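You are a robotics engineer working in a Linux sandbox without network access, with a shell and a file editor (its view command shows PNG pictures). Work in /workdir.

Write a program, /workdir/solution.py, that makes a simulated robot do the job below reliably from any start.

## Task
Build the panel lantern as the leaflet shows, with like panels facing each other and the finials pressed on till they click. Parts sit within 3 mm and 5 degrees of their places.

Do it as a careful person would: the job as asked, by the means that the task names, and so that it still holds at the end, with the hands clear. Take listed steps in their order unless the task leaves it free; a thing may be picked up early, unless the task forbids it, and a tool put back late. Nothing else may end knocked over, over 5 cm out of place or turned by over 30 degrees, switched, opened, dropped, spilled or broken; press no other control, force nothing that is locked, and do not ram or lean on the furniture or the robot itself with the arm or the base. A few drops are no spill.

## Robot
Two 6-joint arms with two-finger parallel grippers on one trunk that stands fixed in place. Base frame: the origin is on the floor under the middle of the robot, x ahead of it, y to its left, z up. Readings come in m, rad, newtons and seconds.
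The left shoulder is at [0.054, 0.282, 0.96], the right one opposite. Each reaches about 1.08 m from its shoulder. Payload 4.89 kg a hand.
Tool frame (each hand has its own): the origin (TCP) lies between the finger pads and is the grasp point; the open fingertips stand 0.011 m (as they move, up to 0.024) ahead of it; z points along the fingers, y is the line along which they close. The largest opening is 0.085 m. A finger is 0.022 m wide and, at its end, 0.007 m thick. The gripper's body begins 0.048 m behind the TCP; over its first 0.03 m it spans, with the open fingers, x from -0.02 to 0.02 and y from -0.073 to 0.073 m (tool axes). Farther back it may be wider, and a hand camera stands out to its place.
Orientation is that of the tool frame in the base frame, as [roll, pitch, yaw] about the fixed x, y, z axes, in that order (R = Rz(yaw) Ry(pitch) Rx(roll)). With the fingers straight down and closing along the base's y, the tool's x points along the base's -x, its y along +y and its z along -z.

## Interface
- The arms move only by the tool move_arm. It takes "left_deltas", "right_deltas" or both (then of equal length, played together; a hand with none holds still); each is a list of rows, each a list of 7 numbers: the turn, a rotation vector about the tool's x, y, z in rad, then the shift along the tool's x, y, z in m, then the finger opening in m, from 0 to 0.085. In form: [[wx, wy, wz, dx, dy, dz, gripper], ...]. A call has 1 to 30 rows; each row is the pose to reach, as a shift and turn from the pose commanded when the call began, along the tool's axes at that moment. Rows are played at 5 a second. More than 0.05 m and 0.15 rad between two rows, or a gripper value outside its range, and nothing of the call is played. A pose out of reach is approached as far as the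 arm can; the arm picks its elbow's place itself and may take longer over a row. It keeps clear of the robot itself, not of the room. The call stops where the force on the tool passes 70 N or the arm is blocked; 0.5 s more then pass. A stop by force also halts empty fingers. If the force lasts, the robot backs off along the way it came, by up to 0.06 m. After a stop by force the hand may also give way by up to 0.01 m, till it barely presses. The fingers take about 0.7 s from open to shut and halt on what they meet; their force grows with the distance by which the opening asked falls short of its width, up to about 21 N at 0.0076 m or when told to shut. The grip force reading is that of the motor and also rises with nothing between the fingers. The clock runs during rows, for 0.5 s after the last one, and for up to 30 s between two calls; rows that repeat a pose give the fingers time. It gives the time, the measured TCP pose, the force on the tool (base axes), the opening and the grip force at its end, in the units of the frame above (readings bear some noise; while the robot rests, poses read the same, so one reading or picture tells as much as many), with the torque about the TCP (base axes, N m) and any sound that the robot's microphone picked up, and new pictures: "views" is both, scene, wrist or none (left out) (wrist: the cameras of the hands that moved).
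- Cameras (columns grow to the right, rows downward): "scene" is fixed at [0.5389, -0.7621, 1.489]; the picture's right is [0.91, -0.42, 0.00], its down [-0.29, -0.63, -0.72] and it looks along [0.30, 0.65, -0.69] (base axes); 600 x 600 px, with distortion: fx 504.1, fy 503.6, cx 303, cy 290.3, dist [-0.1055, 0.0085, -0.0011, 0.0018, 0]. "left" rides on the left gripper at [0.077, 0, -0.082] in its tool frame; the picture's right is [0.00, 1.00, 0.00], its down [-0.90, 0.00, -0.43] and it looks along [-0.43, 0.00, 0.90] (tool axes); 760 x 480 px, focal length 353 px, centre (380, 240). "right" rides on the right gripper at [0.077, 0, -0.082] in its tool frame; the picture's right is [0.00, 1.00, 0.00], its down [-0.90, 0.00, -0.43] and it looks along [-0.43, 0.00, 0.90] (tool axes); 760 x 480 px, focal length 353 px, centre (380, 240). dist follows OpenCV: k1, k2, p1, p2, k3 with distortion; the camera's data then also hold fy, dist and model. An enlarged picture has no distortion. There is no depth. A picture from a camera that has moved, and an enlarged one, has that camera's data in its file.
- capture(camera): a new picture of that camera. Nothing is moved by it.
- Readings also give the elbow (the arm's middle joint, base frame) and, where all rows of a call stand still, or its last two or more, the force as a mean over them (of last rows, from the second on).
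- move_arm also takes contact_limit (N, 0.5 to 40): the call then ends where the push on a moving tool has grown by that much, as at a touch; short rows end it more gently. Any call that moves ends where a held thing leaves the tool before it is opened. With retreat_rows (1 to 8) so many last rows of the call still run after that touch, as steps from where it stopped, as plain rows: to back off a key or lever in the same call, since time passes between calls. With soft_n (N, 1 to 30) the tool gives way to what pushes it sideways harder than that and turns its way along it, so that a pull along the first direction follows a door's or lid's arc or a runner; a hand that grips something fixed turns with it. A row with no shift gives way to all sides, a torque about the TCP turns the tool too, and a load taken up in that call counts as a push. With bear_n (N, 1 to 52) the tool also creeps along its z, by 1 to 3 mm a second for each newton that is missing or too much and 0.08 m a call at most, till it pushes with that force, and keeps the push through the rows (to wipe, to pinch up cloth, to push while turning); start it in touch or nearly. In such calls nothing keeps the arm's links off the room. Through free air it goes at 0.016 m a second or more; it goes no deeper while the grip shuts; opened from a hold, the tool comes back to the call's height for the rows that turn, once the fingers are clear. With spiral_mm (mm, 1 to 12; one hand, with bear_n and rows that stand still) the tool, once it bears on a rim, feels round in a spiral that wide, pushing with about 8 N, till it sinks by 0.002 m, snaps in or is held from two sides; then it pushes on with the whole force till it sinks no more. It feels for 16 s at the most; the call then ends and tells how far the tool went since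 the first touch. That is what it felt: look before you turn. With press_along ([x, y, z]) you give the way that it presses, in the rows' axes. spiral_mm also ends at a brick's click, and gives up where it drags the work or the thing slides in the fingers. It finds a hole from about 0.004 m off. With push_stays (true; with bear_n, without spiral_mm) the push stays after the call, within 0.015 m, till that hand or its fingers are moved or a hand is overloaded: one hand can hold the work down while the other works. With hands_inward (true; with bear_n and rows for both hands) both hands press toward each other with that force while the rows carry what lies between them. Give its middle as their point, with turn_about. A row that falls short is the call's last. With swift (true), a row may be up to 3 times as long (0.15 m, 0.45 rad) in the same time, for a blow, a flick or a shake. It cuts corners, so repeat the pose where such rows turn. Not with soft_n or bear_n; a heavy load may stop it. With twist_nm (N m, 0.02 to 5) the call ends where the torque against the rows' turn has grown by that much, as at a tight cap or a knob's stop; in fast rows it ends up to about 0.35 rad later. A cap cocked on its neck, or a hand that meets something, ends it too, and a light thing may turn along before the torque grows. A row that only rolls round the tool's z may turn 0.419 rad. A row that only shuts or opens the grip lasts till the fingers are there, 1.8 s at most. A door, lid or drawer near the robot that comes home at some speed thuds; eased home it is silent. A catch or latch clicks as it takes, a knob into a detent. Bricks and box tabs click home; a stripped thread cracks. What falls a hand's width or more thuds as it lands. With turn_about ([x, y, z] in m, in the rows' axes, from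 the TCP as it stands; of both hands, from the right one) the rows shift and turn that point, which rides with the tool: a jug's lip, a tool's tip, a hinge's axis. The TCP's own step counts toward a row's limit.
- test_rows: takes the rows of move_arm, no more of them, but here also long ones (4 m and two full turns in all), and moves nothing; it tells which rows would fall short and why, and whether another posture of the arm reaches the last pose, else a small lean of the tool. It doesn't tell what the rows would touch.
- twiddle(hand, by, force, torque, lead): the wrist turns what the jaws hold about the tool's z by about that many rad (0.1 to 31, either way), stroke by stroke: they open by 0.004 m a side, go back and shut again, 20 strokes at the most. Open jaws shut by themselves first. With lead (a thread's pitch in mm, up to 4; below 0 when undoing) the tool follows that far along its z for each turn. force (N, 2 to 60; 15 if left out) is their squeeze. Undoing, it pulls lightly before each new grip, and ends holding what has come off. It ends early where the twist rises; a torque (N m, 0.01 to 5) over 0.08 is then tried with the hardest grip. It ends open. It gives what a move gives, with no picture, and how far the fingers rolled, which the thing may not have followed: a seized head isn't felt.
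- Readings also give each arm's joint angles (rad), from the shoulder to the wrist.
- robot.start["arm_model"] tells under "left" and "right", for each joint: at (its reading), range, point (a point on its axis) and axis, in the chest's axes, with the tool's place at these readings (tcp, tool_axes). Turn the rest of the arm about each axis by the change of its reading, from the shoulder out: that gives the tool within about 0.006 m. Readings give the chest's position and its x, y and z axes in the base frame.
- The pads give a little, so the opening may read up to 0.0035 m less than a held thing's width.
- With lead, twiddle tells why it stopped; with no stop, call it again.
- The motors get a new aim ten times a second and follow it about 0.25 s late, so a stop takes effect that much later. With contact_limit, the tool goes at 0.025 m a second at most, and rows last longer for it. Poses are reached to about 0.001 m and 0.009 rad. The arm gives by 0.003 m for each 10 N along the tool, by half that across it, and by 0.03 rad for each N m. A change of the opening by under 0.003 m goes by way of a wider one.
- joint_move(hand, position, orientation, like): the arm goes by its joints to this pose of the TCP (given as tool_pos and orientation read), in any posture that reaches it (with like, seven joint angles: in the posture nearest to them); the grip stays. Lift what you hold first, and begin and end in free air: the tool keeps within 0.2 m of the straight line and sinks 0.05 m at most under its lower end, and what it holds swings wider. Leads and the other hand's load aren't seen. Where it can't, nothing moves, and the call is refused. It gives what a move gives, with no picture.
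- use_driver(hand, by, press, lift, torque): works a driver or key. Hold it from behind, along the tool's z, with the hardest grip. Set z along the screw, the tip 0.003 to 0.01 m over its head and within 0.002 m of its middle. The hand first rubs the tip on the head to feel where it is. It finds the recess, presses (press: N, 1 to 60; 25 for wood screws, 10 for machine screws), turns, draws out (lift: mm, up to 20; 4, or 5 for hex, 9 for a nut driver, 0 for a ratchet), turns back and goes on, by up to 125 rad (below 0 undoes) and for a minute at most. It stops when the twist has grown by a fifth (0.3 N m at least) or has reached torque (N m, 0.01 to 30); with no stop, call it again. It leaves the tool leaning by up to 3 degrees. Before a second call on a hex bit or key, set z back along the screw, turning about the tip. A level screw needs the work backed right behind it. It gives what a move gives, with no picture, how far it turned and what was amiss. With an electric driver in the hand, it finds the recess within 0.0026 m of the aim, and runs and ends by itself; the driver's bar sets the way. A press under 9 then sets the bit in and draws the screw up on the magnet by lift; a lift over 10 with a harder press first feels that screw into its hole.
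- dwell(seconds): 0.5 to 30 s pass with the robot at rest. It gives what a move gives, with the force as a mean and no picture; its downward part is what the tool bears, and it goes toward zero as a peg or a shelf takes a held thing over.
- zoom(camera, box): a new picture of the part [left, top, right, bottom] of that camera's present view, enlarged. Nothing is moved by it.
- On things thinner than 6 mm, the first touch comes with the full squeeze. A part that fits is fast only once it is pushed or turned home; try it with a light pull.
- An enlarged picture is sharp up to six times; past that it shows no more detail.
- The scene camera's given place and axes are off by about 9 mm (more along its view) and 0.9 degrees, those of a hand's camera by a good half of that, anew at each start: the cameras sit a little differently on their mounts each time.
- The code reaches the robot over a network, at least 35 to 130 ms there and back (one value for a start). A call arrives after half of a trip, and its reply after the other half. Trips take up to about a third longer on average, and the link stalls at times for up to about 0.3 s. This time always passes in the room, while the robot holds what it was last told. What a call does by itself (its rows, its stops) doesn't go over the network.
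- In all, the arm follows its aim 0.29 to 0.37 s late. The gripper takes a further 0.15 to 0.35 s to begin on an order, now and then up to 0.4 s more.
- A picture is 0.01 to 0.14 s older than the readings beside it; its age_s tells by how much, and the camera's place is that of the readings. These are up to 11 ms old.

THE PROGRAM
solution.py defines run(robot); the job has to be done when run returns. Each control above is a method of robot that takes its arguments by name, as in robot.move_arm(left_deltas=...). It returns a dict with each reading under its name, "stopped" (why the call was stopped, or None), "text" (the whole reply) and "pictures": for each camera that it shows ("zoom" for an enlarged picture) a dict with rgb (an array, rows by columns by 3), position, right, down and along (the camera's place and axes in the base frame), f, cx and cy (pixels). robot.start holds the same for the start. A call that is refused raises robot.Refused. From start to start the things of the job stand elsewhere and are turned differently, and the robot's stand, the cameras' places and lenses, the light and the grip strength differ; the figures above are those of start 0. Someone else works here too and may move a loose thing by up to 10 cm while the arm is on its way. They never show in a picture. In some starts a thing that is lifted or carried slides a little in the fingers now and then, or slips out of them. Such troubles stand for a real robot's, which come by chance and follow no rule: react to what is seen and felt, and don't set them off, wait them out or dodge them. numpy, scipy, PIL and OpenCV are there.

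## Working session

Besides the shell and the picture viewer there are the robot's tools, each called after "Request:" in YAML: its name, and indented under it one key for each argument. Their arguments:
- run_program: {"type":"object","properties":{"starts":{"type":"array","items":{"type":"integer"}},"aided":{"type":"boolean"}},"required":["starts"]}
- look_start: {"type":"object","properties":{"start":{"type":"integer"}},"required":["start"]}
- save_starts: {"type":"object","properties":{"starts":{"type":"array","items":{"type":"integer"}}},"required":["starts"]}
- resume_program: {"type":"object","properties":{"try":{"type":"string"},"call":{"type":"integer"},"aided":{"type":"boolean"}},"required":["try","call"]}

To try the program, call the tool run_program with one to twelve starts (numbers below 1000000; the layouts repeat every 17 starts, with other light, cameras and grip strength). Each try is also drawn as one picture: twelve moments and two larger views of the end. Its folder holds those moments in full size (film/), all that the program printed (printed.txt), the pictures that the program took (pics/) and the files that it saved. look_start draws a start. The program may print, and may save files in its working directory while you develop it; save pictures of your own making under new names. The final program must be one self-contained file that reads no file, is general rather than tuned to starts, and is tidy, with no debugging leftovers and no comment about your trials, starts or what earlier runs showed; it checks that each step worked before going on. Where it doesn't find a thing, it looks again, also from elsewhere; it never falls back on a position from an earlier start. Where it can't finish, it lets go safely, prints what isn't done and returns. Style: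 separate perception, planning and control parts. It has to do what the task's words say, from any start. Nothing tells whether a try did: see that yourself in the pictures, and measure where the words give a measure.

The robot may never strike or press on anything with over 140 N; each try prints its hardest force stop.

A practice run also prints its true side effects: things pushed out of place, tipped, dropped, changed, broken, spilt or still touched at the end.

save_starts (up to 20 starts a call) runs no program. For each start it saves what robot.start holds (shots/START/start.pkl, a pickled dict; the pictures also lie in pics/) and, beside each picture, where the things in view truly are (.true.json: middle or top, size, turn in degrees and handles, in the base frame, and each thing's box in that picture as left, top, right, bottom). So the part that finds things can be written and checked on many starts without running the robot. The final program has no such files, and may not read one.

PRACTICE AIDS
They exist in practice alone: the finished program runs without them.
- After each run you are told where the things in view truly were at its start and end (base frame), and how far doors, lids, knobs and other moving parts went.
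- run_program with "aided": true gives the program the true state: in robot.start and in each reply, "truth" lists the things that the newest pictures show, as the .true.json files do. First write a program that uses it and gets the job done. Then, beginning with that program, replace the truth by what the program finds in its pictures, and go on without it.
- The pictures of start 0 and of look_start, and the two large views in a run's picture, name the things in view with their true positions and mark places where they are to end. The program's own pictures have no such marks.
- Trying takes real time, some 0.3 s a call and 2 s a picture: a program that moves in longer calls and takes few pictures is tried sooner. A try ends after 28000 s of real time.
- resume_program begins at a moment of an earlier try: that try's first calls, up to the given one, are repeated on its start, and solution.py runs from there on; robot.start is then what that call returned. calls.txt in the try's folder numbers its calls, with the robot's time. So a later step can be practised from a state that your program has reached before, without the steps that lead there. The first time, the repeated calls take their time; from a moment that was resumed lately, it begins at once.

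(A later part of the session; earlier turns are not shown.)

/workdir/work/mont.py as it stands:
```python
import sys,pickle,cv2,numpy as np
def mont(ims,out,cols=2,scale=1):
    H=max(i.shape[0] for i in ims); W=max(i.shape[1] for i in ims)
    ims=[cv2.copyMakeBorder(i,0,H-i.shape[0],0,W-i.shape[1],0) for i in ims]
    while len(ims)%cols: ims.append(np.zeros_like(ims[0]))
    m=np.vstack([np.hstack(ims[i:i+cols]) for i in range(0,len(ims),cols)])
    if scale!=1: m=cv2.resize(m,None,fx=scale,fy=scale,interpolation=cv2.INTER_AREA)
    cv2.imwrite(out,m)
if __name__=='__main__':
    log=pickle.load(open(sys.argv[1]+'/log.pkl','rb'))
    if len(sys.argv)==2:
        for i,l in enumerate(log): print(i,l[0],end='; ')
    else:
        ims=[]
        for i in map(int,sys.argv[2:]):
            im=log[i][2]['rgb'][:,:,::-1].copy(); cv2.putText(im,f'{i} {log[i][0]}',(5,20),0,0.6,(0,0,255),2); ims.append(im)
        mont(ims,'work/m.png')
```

View /workdir/work/m.png

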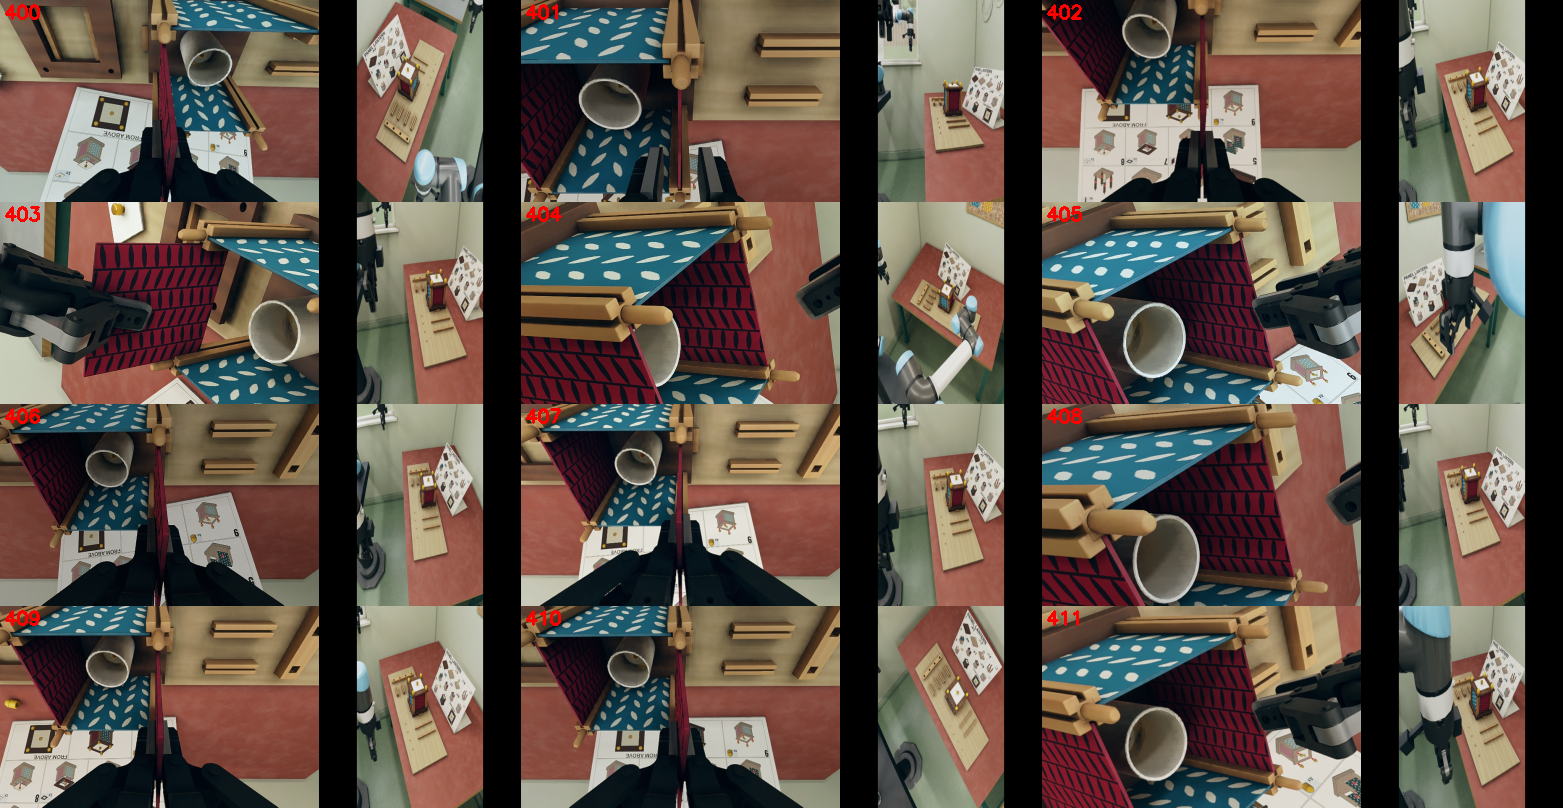

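Request:
run_program:
  starts: [412,413,414,415,416,517,618,719,820,921,1022,1123]
  aided: false

```text
start 412: the program ran to its end; ended at 1215 s after 478 calls; force stops 0; side effects: none; picture: runs/037_start412/film.png
truly, at the start (base frame, m): battery candle middle [0.637, -0.429, 0.761], turned 65.0 degrees; opal chimney middle [0.749, -0.536, 0.777], turned 26.0 degrees; grooved post middle [0.719, 0.2, 0.835], turned -90.0 degrees; grooved post middle [0.784, 0.2, 0.835], turned -90.0 degrees; grooved post middle [0.849, 0.2, 0.835], turned -90.0 degrees; grooved post middle [0.914, 0.2, 0.835], turned -90.0 degrees; fabric panel middle [0.85, 0.09, 0.811], turned -90.0 degrees; fabric panel middle [0.718, 0.09, 0.812], turned -90.0 degrees; fabric panel middle [0.915, 0.09, 0.811], turned -90.0 degrees; fabric panel middle [0.785, 0.09, 0.811], turned -90.0 degrees; crown frame middle [0.864, -0.3, 0.769], turned -90.0 degrees; opal diffuser middle [0.896, -0.452, 0.765], turned 91.0 degrees; finial middle [0.709, -0.148, 0.764], turned 1.0 degrees; finial middle [0.732, -0.417, 0.764], turned -59.0 degrees; finial middle [0.718, -0.023, 0.764], turned -2.0 degrees; finial middle [0.68, -0.207, 0.764], turned 42.0 degrees
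truly, at the end (base frame, m): grooved post middle [0.927, -0.158, 0.839], turned -90.0 degrees; grooved post middle [0.927, -0.042, 0.839], turned -90.0 degrees; grooved post middle [0.811, -0.158, 0.839], turned -180.0 degrees; grooved post middle [0.811, -0.042, 0.839], turned 180.0 degrees; fabric panel middle [0.927, -0.099, 0.837], turned -90.0 degrees; fabric panel middle [0.868, -0.158, 0.837], turned -180.0 degrees; fabric panel middle [0.81, -0.101, 0.837], turned -90.0 degrees; fabric panel middle [0.868, -0.042, 0.837], turned 0.0 degrees; crown frame middle [0.869, -0.1, 0.903], turned 180.0 degrees; opal diffuser middle [0.87, -0.101, 0.916], turned 90.0 degrees; finial middle [0.927, -0.158, 0.921], turned -30.0 degrees; finial middle [0.81, -0.042, 0.921], turned -46.0 degrees; finial middle [0.927, -0.042, 0.921], turned -17.0 degrees; finial middle [0.811, -0.158, 0.921], turned 41.0 degrees
Trying again: the post slipped out of the fingers.
Trying again: the crown slipped out of the fingers.
Trying again: the diffuser slipped out of the fingers.
The lantern is built.

start 413: the program ran to its end; ended at 1046 s after 448 calls; force stops 0; side effects: none; picture: runs/037_start413/film.png
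truly, at the start (base frame, m): battery candle middle [0.678, -0.179, 0.773], turned 141.0 degrees; opal chimney middle [0.825, -0.264, 0.789], turned 109.0 degrees; grooved post middle [0.719, 0.4, 0.835], turned -90.0 degrees; grooved post middle [0.784, 0.4, 0.835], turned -90.0 degrees; grooved post middle [0.849, 0.4, 0.835], turned -90.0 degrees; grooved post middle [0.914, 0.4, 0.835], turned -90.0 degrees; fabric panel middle [0.85, 0.29, 0.811], turned -90.0 degrees; fabric panel middle [0.718, 0.29, 0.812], turned -90.0 degrees; fabric panel middle [0.915, 0.29, 0.811], turned -90.0 degrees; fabric panel middle [0.785, 0.29, 0.811], turned -90.0 degrees; crown frame middle [0.864, -0.1, 0.769], turned -90.0 degrees; opal diffuser middle [0.932, -0.28, 0.765], turned -115.0 degrees; finial middle [0.815, 0.236, 0.764], turned 19.0 degrees; finial middle [0.651, -0.297, 0.752], turned 78.0 degrees; finial middle [0.649, -0.057, 0.752], turned -37.0 degrees; finial middle [0.804, -0.325, 0.752], turned 152.0 degrees
truly, at the end (base frame, m): grooved post middle [0.811, 0.042, 0.839], turned -89.0 degrees; grooved post middle [0.927, 0.042, 0.839], turned -90.0 degrees; grooved post middle [0.811, 0.157, 0.839], turned -90.0 degrees; grooved post middle [0.927, 0.158, 0.839], turned -89.0 degrees; fabric panel middle [0.927, 0.1, 0.837], turned -90.0 degrees; fabric panel middle [0.87, 0.158, 0.837], turned 0.0 degrees; fabric panel middle [0.811, 0.1, 0.837], turned -90.0 degrees; fabric panel middle [0.869, 0.042, 0.837], turned 0.0 degrees; crown frame middle [0.869, 0.1, 0.903], turned -90.0 degrees; opal diffuser middle [0.87, 0.101, 0.915], turned -90.0 degrees; finial middle [0.927, 0.157, 0.921], turned 47.0 degrees; finial middle [0.927, 0.042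, 0.921], turned 63.0 degrees; finial middle [0.811, 0.157, 0.921], turned -52.0 degrees; finial middle [0.811, 0.042, 0.921], turned 102.0 degrees
The lantern is built.

start 414: the program ran to its end; ended at 943 s after 388 calls; force stops 0; side effects: none; picture: runs/037_start414/film.png
truly, at the start (base frame, m): battery candle middle [0.658, -0.192, 0.768], turned -166.0 degrees; opal chimney middle [0.726, -0.088, 0.789], turned 40.0 degrees; grooved post middle [0.719, 0.3, 0.835], turned -90.0 degrees; grooved post middle [0.784, 0.3, 0.835], turned -90.0 degrees; grooved post middle [0.849, 0.3, 0.835], turned -90.0 degrees; grooved post middle [0.914, 0.3, 0.835], turned -90.0 degrees; fabric panel middle [0.85, 0.19, 0.811], turned -90.0 degrees; fabric panel middle [0.718, 0.19, 0.811], turned -90.0 degrees; fabric panel middle [0.915, 0.19, 0.811], turned -90.0 degrees; fabric panel middle [0.785, 0.19, 0.811], turned -90.0 degrees; crown frame middle [0.864, -0.2, 0.769], turned -90.0 degrees; opal diffuser middle [0.851, -0.4, 0.765], turned -122.0 degrees; finial middle [0.656, -0.339, 0.752], turned -51.0 degrees; finial middle [0.708, 0.108, 0.764], turned -55.0 degrees; finial middle [0.73, 0.038, 0.764], turned -4.0 degrees; finial middle [0.676, -0.437, 0.752], turned -32.0 degrees
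truly, at the end (base frame, m): battery candle middle [0.869, -0.001, 0.799], turned 100.0 degrees; opal chimney middle [0.869, -0.001, 0.815], turned 40.0 degrees; grooved post middle [0.811, -0.058, 0.839], turned 179.0 degrees; grooved post middle [0.927, 0.057, 0.839], turned -90.0 degrees; grooved post middle [0.927, -0.059, 0.839], turned -1.0 degrees; grooved post middle [0.811, 0.057, 0.839], turned -90.0 degrees; fabric panel middle [0.811, 0.0, 0.837], turned -90.0 degrees; fabric panel middle [0.868, -0.058, 0.837], turned -180.0 degrees; fabric panel middle [0.927, -0.001, 0.837], turned -90.0 degrees; fabric panel middle [0.869, 0.057, 0.837], turned 0.0 degrees; crown frame middle [0.869, 0.0, 0.903], turned -90.0 degrees; opal diffuser middle [0.869, 0.0, 0.915], turned -90.0 degrees; finial middle [0.927, -0.059, 0.921], turned -50.0 degrees; finial middle [0.811, 0.057, 0.921], turned -41.0 degrees; finial middle [0.927, 0.057, 0.921], turned 41.0 degrees; finial middle [0.811, -0.058, 0.921], turned -47.0 degrees
The lantern is built.

start 415: the program ran to its end; ended at 958 s after 394 calls; force stops 0; side effects: none; picture: runs/037_start415/film.png
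truly, at the start (base frame, m): battery candle middle [0.642, 0.234, 0.761], turned -120.0 degrees; opal chimney middle [0.724, -0.141, 0.789], turned 12.0 degrees; grooved post middle [0.719, 0.3, 0.835], turned -90.0 degrees; grooved post middle [0.784, 0.3, 0.835], turned -90.0 degrees; grooved post middle [0.849, 0.3, 0.835], turned -90.0 degrees; grooved post middle [0.914, 0.3, 0.835], turned -90.0 degrees; fabric panel middle [0.85, 0.19, 0.811], turned -90.0 degrees; fabric panel middle [0.718, 0.19, 0.812], turned -90.0 degrees; fabric panel middle [0.915, 0.19, 0.811], turned -90.0 degrees; fabric panel middle [0.785, 0.19, 0.811], turned -90.0 degrees; crown frame middle [0.864, -0.2, 0.769], turned -90.0 degrees; opal diffuser middle [0.894, -0.446, 0.761], turned -113.0 degrees; finial middle [1.007, -0.107, 0.752], turned 124.0 degrees; finial middle [0.638, -0.082, 0.752], turned -67.0 degrees; finial middle [0.718, 0.027, 0.764], turned 107.0 degrees; finial middle [0.646, -0.031, 0.752], turned -24.0 degrees
truly, at the end (base frame, m): battery candle middle [0.869, -0.001, 0.799], turned -121.0 degrees; grooved post middle [0.811, -0.058, 0.839], turned -179.0 degrees; grooved post middle [0.927, 0.057, 0.839], turned -90.0 degrees; grooved post middle [0.927, -0.058, 0.839], turned -1.0 degrees; grooved post middle [0.811, 0.058, 0.839], turned -90.0 degrees; fabric panel middle [0.811, 0.0, 0.837], turned -90.0 degrees; fabric panel middle [0.868, -0.058, 0.837], turned 180.0 degrees; fabric panel middle [0.927, -0.001, 0.837], turned -90.0 degrees; fabric panel middle [0.869, 0.058, 0.837], turned 0.0 degrees; crown frame middle [0.869, 0.0, 0.903], turned -90.0 degrees; opal diffuser middle [0.869, 0.0, 0.916], turned -90.0 degrees; finial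 middle [0.811, -0.058, 0.921], turned -174.0 degrees; finial middle [0.927, -0.058, 0.921], turned -113.0 degrees; finial middle [0.927, 0.057, 0.921], turned 152.0 degrees; finial middle [0.811, 0.058, 0.921], turned -38.0 degrees
The lantern is built.

start 416: the program ran to its end; ended at 975 s after 414 calls; force stops 0; side effects: none; picture: runs/037_start416/film.png
truly, at the start (base frame, m): battery candle middle [0.701, 0.187, 0.773], turned -128.0 degrees; opal chimney middle [0.679, -0.003, 0.789], turned 25.0 degrees; grooved post middle [0.719, 0.4, 0.835], turned -90.0 degrees; grooved post middle [0.784, 0.4, 0.835], turned -90.0 degrees; grooved post middle [0.849, 0.4, 0.835], turned -90.0 degrees; grooved post middle [0.914, 0.4, 0.835], turned -90.0 degrees; fabric panel middle [0.85, 0.29, 0.811], turned -90.0 degrees; fabric panel middle [0.718, 0.29, 0.811], turned -90.0 degrees; fabric panel middle [0.915, 0.29, 0.811], turned -90.0 degrees; fabric panel middle [0.785, 0.29, 0.811], turned -90.0 degrees; crown frame middle [0.864, -0.1, 0.769], turned -90.0 degrees; opal diffuser middle [0.727, -0.282, 0.765], turned -94.0 degrees; finial middle [0.976, 0.043, 0.752], turned -51.0 degrees; finial middle [0.742, 0.015, 0.764], turned 149.0 degrees; finial middle [0.877, -0.203, 0.764], turned 123.0 degrees; finial middle [0.854, -0.306, 0.764], turned 28.0 degrees
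truly, at the end (base frame, m): battery candle middle [0.868, 0.1, 0.799], turned -158.0 degrees; grooved post middle [0.811, 0.042, 0.839], turned -90.0 degrees; grooved post middle [0.927, 0.042, 0.839], turned -90.0 degrees; grooved post middle [0.811, 0.158, 0.839], turned -90.0 degrees; grooved post middle [0.927, 0.157, 0.839], turned -91.0 degrees; fabric panel middle [0.927, 0.099, 0.837], turned -90.0 degrees; fabric panel middle [0.869, 0.157, 0.837], turned 0.0 degrees; fabric panel middle [0.811, 0.1, 0.837], turned -90.0 degrees; fabric panel middle [0.869, 0.042, 0.837], turned 0.0 degrees; crown frame middle [0.869, 0.1, 0.903], turned -90.0 degrees; opal diffuser middle [0.869, 0.1, 0.916], turned -90.0 degrees; finial middle [0.927, 0.157, 0.921], turned -49.0 degrees; finial middle [0.811, 0.158, 0.921], turned 134.0 degrees; finial middle [0.811, 0.042, 0.921], turned 138.0 degrees; finial middle [0.927, 0.042, 0.921], turned 57.0 degrees
The lantern is built.

start 517: the program ran to its end; ended at 979 s after 388 calls; force stops 0; side effects: none; picture: runs/037_start517/film.png
truly, at the start (base frame, m): battery candle middle [0.642, 0.234, 0.761], turned -120.0 degrees; opal chimney middle [0.724, -0.141, 0.789], turned 12.0 degrees; grooved post middle [0.719, 0.3, 0.835], turned -90.0 degrees; grooved post middle [0.784, 0.3, 0.835], turned -90.0 degrees; grooved post middle [0.849, 0.3, 0.835], turned -90.0 degrees; grooved post middle [0.914, 0.3, 0.835], turned -90.0 degrees; fabric panel middle [0.85, 0.19, 0.811], turned -90.0 degrees; fabric panel middle [0.718, 0.19, 0.812], turned -90.0 degrees; fabric panel middle [0.915, 0.19, 0.811], turned -90.0 degrees; fabric panel middle [0.785, 0.19, 0.811], turned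 -90.0 degrees; crown frame middle [0.864, -0.2, 0.769], turned -90.0 degrees; opal diffuser middle [0.894, -0.446, 0.761], turned -113.0 degrees; finial middle [1.007, -0.107, 0.752], turned 124.0 degrees; finial middle [0.638, -0.082, 0.752], turned -67.0 degrees; finial middle [0.718, 0.027, 0.764], turned 107.0 degrees; finial middle [0.646, -0.031, 0.752], turned -24.0 degrees
truly, at the end (base frame, m): battery candle middle [0.869, -0.001, 0.799], turned -121.0 degrees; grooved post middle [0.811, -0.058, 0.839], turned 180.0 degrees; grooved post middle [0.927, 0.057, 0.839], turned -90.0 degrees; grooved post middle [0.927, -0.058, 0.839], turned -1.0 degrees; grooved post middle [0.811, 0.058, 0.839], turned -90.0 degrees; fabric panel middle [0.811, 0.0, 0.837], turned -90.0 degrees; fabric panel middle [0.869, -0.058, 0.837], turned -180.0 degrees; fabric panel middle [0.927, -0.001, 0.837], turned -90.0 degrees; fabric panel middle [0.87, 0.058, 0.837], turned 0.0 degrees; crown frame middle [0.869, -0.001, 0.903], turned -90.0 degrees; opal diffuser middle [0.869, 0.0, 0.915], turned -90.0 degrees; finial middle [0.811, -0.058, 0.921], turned -175.0 degrees; finial middle [0.927, -0.058, 0.921], turned -113.0 degrees; finial middle [0.927, 0.057, 0.921], turned 151.0 degrees; finial middle [0.811, 0.058, 0.921], turned -39.0 degrees
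The lantern is built.

start 618: the program ran to its end; ended at 989 s after 401 calls; force stops 0; side effects: none; picture: runs/037_start618/film.png
truly, at the start (base frame, m): battery candle middle [0.658, -0.192, 0.768], turned -166.0 degrees; opal chimney middle [0.726, -0.088, 0.789], turned 40.0 degrees; grooved post middle [0.719, 0.3, 0.835], turned -90.0 degrees; grooved post middle [0.784, 0.3, 0.835], turned -90.0 degrees; grooved post middle [0.849, 0.3, 0.835], turned -90.0 degrees; grooved post middle [0.914, 0.3, 0.835], turned -90.0 degrees; fabric panel middle [0.85, 0.19, 0.811], turned -90.0 degrees; fabric panel middle [0.718, 0.19, 0.811], turned -90.0 degrees; fabric panel middle [0.915, 0.19, 0.811], turned -90.0 degrees; fabric panel middle [0.785, 0.19, 0.811], turned -90.0 degrees; crown frame middle [0.864, -0.2, 0.769], turned -90.0 degrees; opal diffuser middle [0.851, -0.4, 0.765], turned -122.0 degrees; finial middle [0.656, -0.339, 0.752], turned -51.0 degrees; finial middle [0.708, 0.108, 0.764], turned -55.0 degrees; finial middle [0.73, 0.038, 0.764], turned -4.0 degrees; finial middle [0.676, -0.437, 0.752], turned -32.0 degrees
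truly, at the end (base frame, m): grooved post middle [0.811, -0.058, 0.839], turned -179.0 degrees; grooved post middle [0.927, 0.057, 0.839], turned -88.0 degrees; grooved post middle [0.927, -0.058, 0.839], turned 0.0 degrees; grooved post middle [0.811, 0.057, 0.839], turned -90.0 degrees; fabric panel middle [0.81, 0.0, 0.837], turned -90.0 degrees; fabric panel middle [0.868, -0.059, 0.837], turned 180.0 degrees; fabric panel middle [0.927, -0.001, 0.837], turned -90.0 degrees; fabric panel middle [0.869, 0.057, 0.837], turned 0.0 degrees; crown frame middle [0.869, -0.001, 0.903], turned -90.0 degrees; opal diffuser middle [0.869, -0.001, 0.915], turned -91.0 degrees; finial middle [0.927, -0.058, 0.921], turned -50.0 degrees; finial middle [0.811, 0.057, 0.921], turned -41.0 degrees; finial middle [0.927, 0.057, 0.921], turned 24.0 degrees; finial middle [0.811, -0.058, 0.921], turned -47.0 degrees
Trying again: the finial is not where it was.
The lantern is built.

start 719: the program ran to its end; ended at 1006 s after 412 calls; force stops 0; side effects: none; picture: runs/037_start719/film.png
truly, at the start (base frame, m): battery candle middle [0.678, -0.179, 0.773], turned 141.0 degrees; opal chimney middle [0.825, -0.264, 0.789], turned 109.0 degrees; grooved post middle [0.719, 0.4, 0.835], turned -90.0 degrees; grooved post middle [0.784, 0.4, 0.835], turned -90.0 degrees; grooved post middle [0.849, 0.4, 0.835], turned -90.0 degrees; grooved post middle [0.914, 0.4, 0.835], turned -90.0 degrees; fabric panel middle [0.85, 0.29, 0.811], turned -90.0 degrees; fabric panel middle [0.718, 0.29, 0.812], turned -90.0 degrees; fabric panel middle [0.915, 0.29, 0.811], turned -90.0 degrees; fabric panel middle [0.785, 0.29, 0.811], turned -90.0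 degrees; crown frame middle [0.864, -0.1, 0.769], turned -90.0 degrees; opal diffuser middle [0.932, -0.28, 0.765], turned -115.0 degrees; finial middle [0.815, 0.236, 0.764], turned 19.0 degrees; finial middle [0.651, -0.297, 0.752], turned 78.0 degrees; finial middle [0.649, -0.057, 0.752], turned -37.0 degrees; finial middle [0.804, -0.325, 0.752], turned 152.0 degrees
truly, at the end (base frame, m): grooved post middle [0.811, 0.042, 0.839], turned -90.0 degrees; grooved post middle [0.927, 0.041, 0.839], turned -90.0 degrees; grooved post middle [0.811, 0.157, 0.839], turned -90.0 degrees; grooved post middle [0.927, 0.157, 0.839], turned -90.0 degrees; fabric panel middle [0.927, 0.099, 0.837], turned -90.0 degrees; fabric panel middle [0.869, 0.157, 0.837], turned 0.0 degrees; fabric panel middle [0.811, 0.1, 0.837], turned -90.0 degrees; fabric panel middle [0.869, 0.041, 0.837], turned 0.0 degrees; crown frame middle [0.869, 0.1, 0.903], turned -90.0 degrees; opal diffuser middle [0.869, 0.1, 0.916], turned -90.0 degrees; finial middle [0.927, 0.157, 0.921], turned 63.0 degrees; finial middle [0.927, 0.041, 0.921], turned 63.0 degrees; finial middle [0.811, 0.157, 0.921], turned -53.0 degrees; finial middle [0.811, 0.042, 0.921], turned 106.0 degrees
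The lantern is built.

start 820: the program ran to its end; ended at 1036 s after 413 calls; force stops 0; side effects: none; picture: runs/037_start820/film.png
truly, at the start (base frame, m): battery candle middle [0.637, -0.429, 0.761], turned 65.0 degrees; opal chimney middle [0.749, -0.536, 0.777], turned 26.0 degrees; grooved post middle [0.719, 0.2, 0.835], turned -90.0 degrees; grooved post middle [0.784, 0.2, 0.835], turned -90.0 degrees; grooved post middle [0.849, 0.2, 0.835], turned -90.0 degrees; grooved post middle [0.914, 0.2, 0.835], turned -90.0 degrees; fabric panel middle [0.85, 0.09, 0.811], turned -90.0 degrees; fabric panel middle [0.718, 0.09, 0.812], turned -90.0 degrees; fabric panel middle [0.915, 0.09, 0.811], turned -90.0 degrees; fabric panel middle [0.785, 0.09, 0.811], turned -90.0 degrees; crown frame middle [0.864, -0.3, 0.769], turned -90.0 degrees; opal diffuser middle [0.896, -0.452, 0.765], turned 91.0 degrees; finial middle [0.709, -0.148, 0.764], turned 1.0 degrees; finial middle [0.732, -0.417, 0.764], turned -59.0 degrees; finial middle [0.718, -0.023, 0.764], turned -2.0 degrees; finial middle [0.68, -0.207, 0.764], turned 42.0 degrees
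truly, at the end (base frame, m): grooved post middle [0.927, -0.158, 0.839], turned -90.0 degrees; grooved post middle [0.927, -0.042, 0.839], turned -90.0 degrees; grooved post middle [0.811, -0.158, 0.839], turned -180.0 degrees; grooved post middle [0.811, -0.043, 0.839], turned 180.0 degrees; fabric panel middle [0.927, -0.1, 0.837], turned -90.0 degrees; fabric panel middle [0.869, -0.158, 0.837], turned 180.0 degrees; fabric panel middle [0.811, -0.1, 0.837], turned -90.0 degrees; fabric panel middle [0.87, -0.043, 0.837], turned 0.0 degrees; crown frame middle [0.869, -0.101, 0.903], turned -90.0 degrees; opal diffuser middle [0.869, -0.1, 0.916], turned 90.0 degrees; finial middle [0.811, -0.042, 0.921], turned -14.0 degrees; finial middle [0.811, -0.158, 0.921], turned -45.0 degrees; finial middle [0.927, -0.043, 0.921], turned -17.0 degrees; finial middle [0.927, -0.158, 0.921], turned 7.0 degrees
The lantern is built.

start 921: the program ran to its end; ended at 997 s after 398 calls; force stops 0; side effects: none; picture: runs/037_start921/film.png
truly, at the start (base frame, m): battery candle middle [0.648, 0.114, 0.761], turned 158.0 degrees; opal chimney middle [0.646, -0.18, 0.777], turned -52.0 degrees; grooved post middle [0.719, 0.35, 0.835], turned -90.0 degrees; grooved post middle [0.784, 0.35, 0.835], turned -90.0 degrees; grooved post middle [0.849, 0.35, 0.835], turned -90.0 degrees; grooved post middle [0.914, 0.35, 0.835], turned -90.0 degrees; fabric panel middle [0.85, 0.24, 0.811], turned -90.0 degrees; fabric panel middle [0.718, 0.24, 0.812], turned -90.0 degrees; fabric panel middle [0.915, 0.24, 0.811], turned -90.0 degrees; fabric panel middle [0.785, 0.24, 0.811], turned -90.0 degrees; crown frame middle [0.864, -0.15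, 0.769], turned -90.0 degrees; opal diffuser middle [0.891, -0.32, 0.765], turned -38.0 degrees; finial middle [0.685, 0.046, 0.764], turned 169.0 degrees; finial middle [0.684, -0.006, 0.764], turned 146.0 degrees; finial middle [0.688, -0.288, 0.764], turned 56.0 degrees; finial middle [0.733, -0.262, 0.764], turned -112.0 degrees
truly, at the end (base frame, m): battery candle middle [0.869, 0.049, 0.799], turned 158.0 degrees; grooved post middle [0.927, -0.008, 0.839], turned -89.0 degrees; grooved post middle [0.811, -0.008, 0.839], turned -89.0 degrees; grooved post middle [0.927, 0.107, 0.839], turned -90.0 degrees; grooved post middle [0.811, 0.108, 0.839], turned -90.0 degrees; fabric panel middle [0.811, 0.05, 0.837], turned -90.0 degrees; fabric panel middle [0.87, 0.107, 0.837], turned 0.0 degrees; fabric panel middle [0.926, 0.05, 0.837], turned -90.0 degrees; fabric panel middle [0.869, -0.008, 0.837], turned 0.0 degrees; crown frame middle [0.869, 0.049, 0.903], turned -90.0 degrees; opal diffuser middle [0.869, 0.049, 0.915], turned 0.0 degrees; finial middle [0.811, 0.108, 0.921], turned -174.0 degrees; finial middle [0.927, 0.107, 0.921], turned -170.0 degrees; finial middle [0.811, -0.008, 0.921], turned 87.0 degrees; finial middle [0.927, -0.008, 0.921], turned -81.0 degrees
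Trying again: the finial is not where it was.
The lantern is built.

start 1022: the program ran to its end; ended at 1062 s after 437 calls; force stops 0; side effects: none; picture: runs/037_start1022/film.png
truly, at the start (base frame, m): battery candle middle [0.733, 0.083, 0.773], turned -112.0 degrees; opal chimney middle [0.637, -0.428, 0.765], turned 134.0 degrees; grooved post middle [0.719, 0.3, 0.835], turned -90.0 degrees; grooved post middle [0.784, 0.3, 0.835], turned -90.0 degrees; grooved post middle [0.849, 0.3, 0.835], turned -90.0 degrees; grooved post middle [0.914, 0.3, 0.835], turned -90.0 degrees; fabric panel middle [0.85, 0.19, 0.811], turned -90.0 degrees; fabric panel middle [0.718, 0.19, 0.812], turned -90.0 degrees; fabric panel middle [0.915, 0.19, 0.811], turned -90.0 degrees; fabric panel middle [0.785, 0.19, 0.811], turned -90.0 degrees; crown frame middle [0.864, -0.2, 0.769], turned -90.0 degrees; opal diffuser middle [0.922, -0.368, 0.765], turned 150.0 degrees; finial middle [0.646, 0.233, 0.752], turned 104.0 degrees; finial middle [0.641, 0.01, 0.752], turned 45.0 degrees; finial middle [0.628, -0.377, 0.752], turned -39.0 degrees; finial middle [0.77, -0.362, 0.764], turned -45.0 degrees
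truly, at the end (base frame, m): battery candle middle [0.869, -0.001, 0.799], turned -111.0 degrees; grooved post middle [0.811, -0.058, 0.839], turned 180.0 degrees; grooved post middle [0.927, 0.058, 0.839], turned -90.0 degrees; grooved post middle [0.927, -0.058, 0.839], turned 0.0 degrees; grooved post middle [0.811, 0.058, 0.839], turned -90.0 degrees; fabric panel middle [0.811, 0.001, 0.837], turned -90.0 degrees; fabric panel middle [0.869, -0.058, 0.837], turned 179.0 degrees; fabric panel middle [0.926, -0.001, 0.837], turned -90.0 degrees; fabric panel middle [0.87, 0.058, 0.837], turned 0.0 degrees; crown frame middle [0.869, 0.0, 0.903], turned -90.0 degrees; opal diffuser middle [0.87, 0.0, 0.916], turned 180.0 degrees; finial middle [0.811, 0.058, 0.921], turned 74.0 degrees; finial middle [0.927, 0.057, 0.921], turned 90.0 degrees; finial middle [0.811, -0.058, 0.921], turned 3.0 degrees; finial middle [0.927, -0.058, 0.921], turned -59.0 degrees
Trying again: the finial is not where it was.
The lantern is built.

start 1123: the program ran to its end; ended at 1052 s after 418 calls; force stops 0; side effects: none; picture: runs/037_start1123/film.png
truly, at the start (base frame, m): battery candle middle [0.655, -0.078, 0.767], turned -30.0 degrees; opal chimney middle [0.682, -0.307, 0.789], turned 22.0 degrees; grooved post middle [0.719, 0.3, 0.835], turned -90.0 degrees; grooved post middle [0.784, 0.3, 0.835], turned -90.0 degrees; grooved post middle [0.849, 0.3, 0.835], turned -90.0 degrees; grooved post middle [0.914, 0.3, 0.835], turned -90.0 degrees; fabric panel middle [0.85, 0.19, 0.811], turned -90.0 degrees; fabric panel middle [0.718, 0.19, 0.811], turned -90.0 degrees; fabric panel middle [0.915, 0.19, 0.811], turned -90.0 degrees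; fabric panel middle [0.785, 0.19, 0.811], turned -90.0 degrees; crown frame middle [0.864, -0.2, 0.769], turned -90.0 degrees; opal diffuser middle [0.745, -0.403, 0.765], turned 4.0 degrees; finial middle [0.761, 0.05, 0.764], turned -164.0 degrees; finial middle [0.738, -0.255, 0.764], turned 95.0 degrees; finial middle [0.726, 0.067, 0.764], turned -92.0 degrees; finial middle [1.019, -0.271, 0.75], turned -17.0 degrees
truly, at the end (base frame, m): battery candle middle [0.868, 0.0, 0.799], turned -12.0 degrees; grooved post middle [0.811, -0.058, 0.839], turned -180.0 degrees; grooved post middle [0.927, 0.058, 0.839], turned -91.0 degrees; grooved post middle [0.927, -0.058, 0.839], turned -1.0 degrees; grooved post middle [0.811, 0.058, 0.839], turned -89.0 degrees; fabric panel middle [0.811, 0.0, 0.837], turned -90.0 degrees; fabric panel middle [0.869, -0.058, 0.837], turned 180.0 degrees; fabric panel middle [0.927, 0.0, 0.837], turned -90.0 degrees; fabric panel middle [0.87, 0.058, 0.837], turned 0.0 degrees; crown frame middle [0.869, 0.0, 0.903], turned -90.0 degrees; opal diffuser middle [0.869, -0.001, 0.915], turned 0.0 degrees; finial middle [0.927, 0.058, 0.921], turned -134.0 degrees; finial middle [0.927, -0.058, 0.921], turned 63.0 degrees; finial middle [0.811, 0.058, 0.921], turned -91.0 degrees; finial middle [0.811, -0.058, 0.921], turned 66.0 degrees
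The lantern is built.
```

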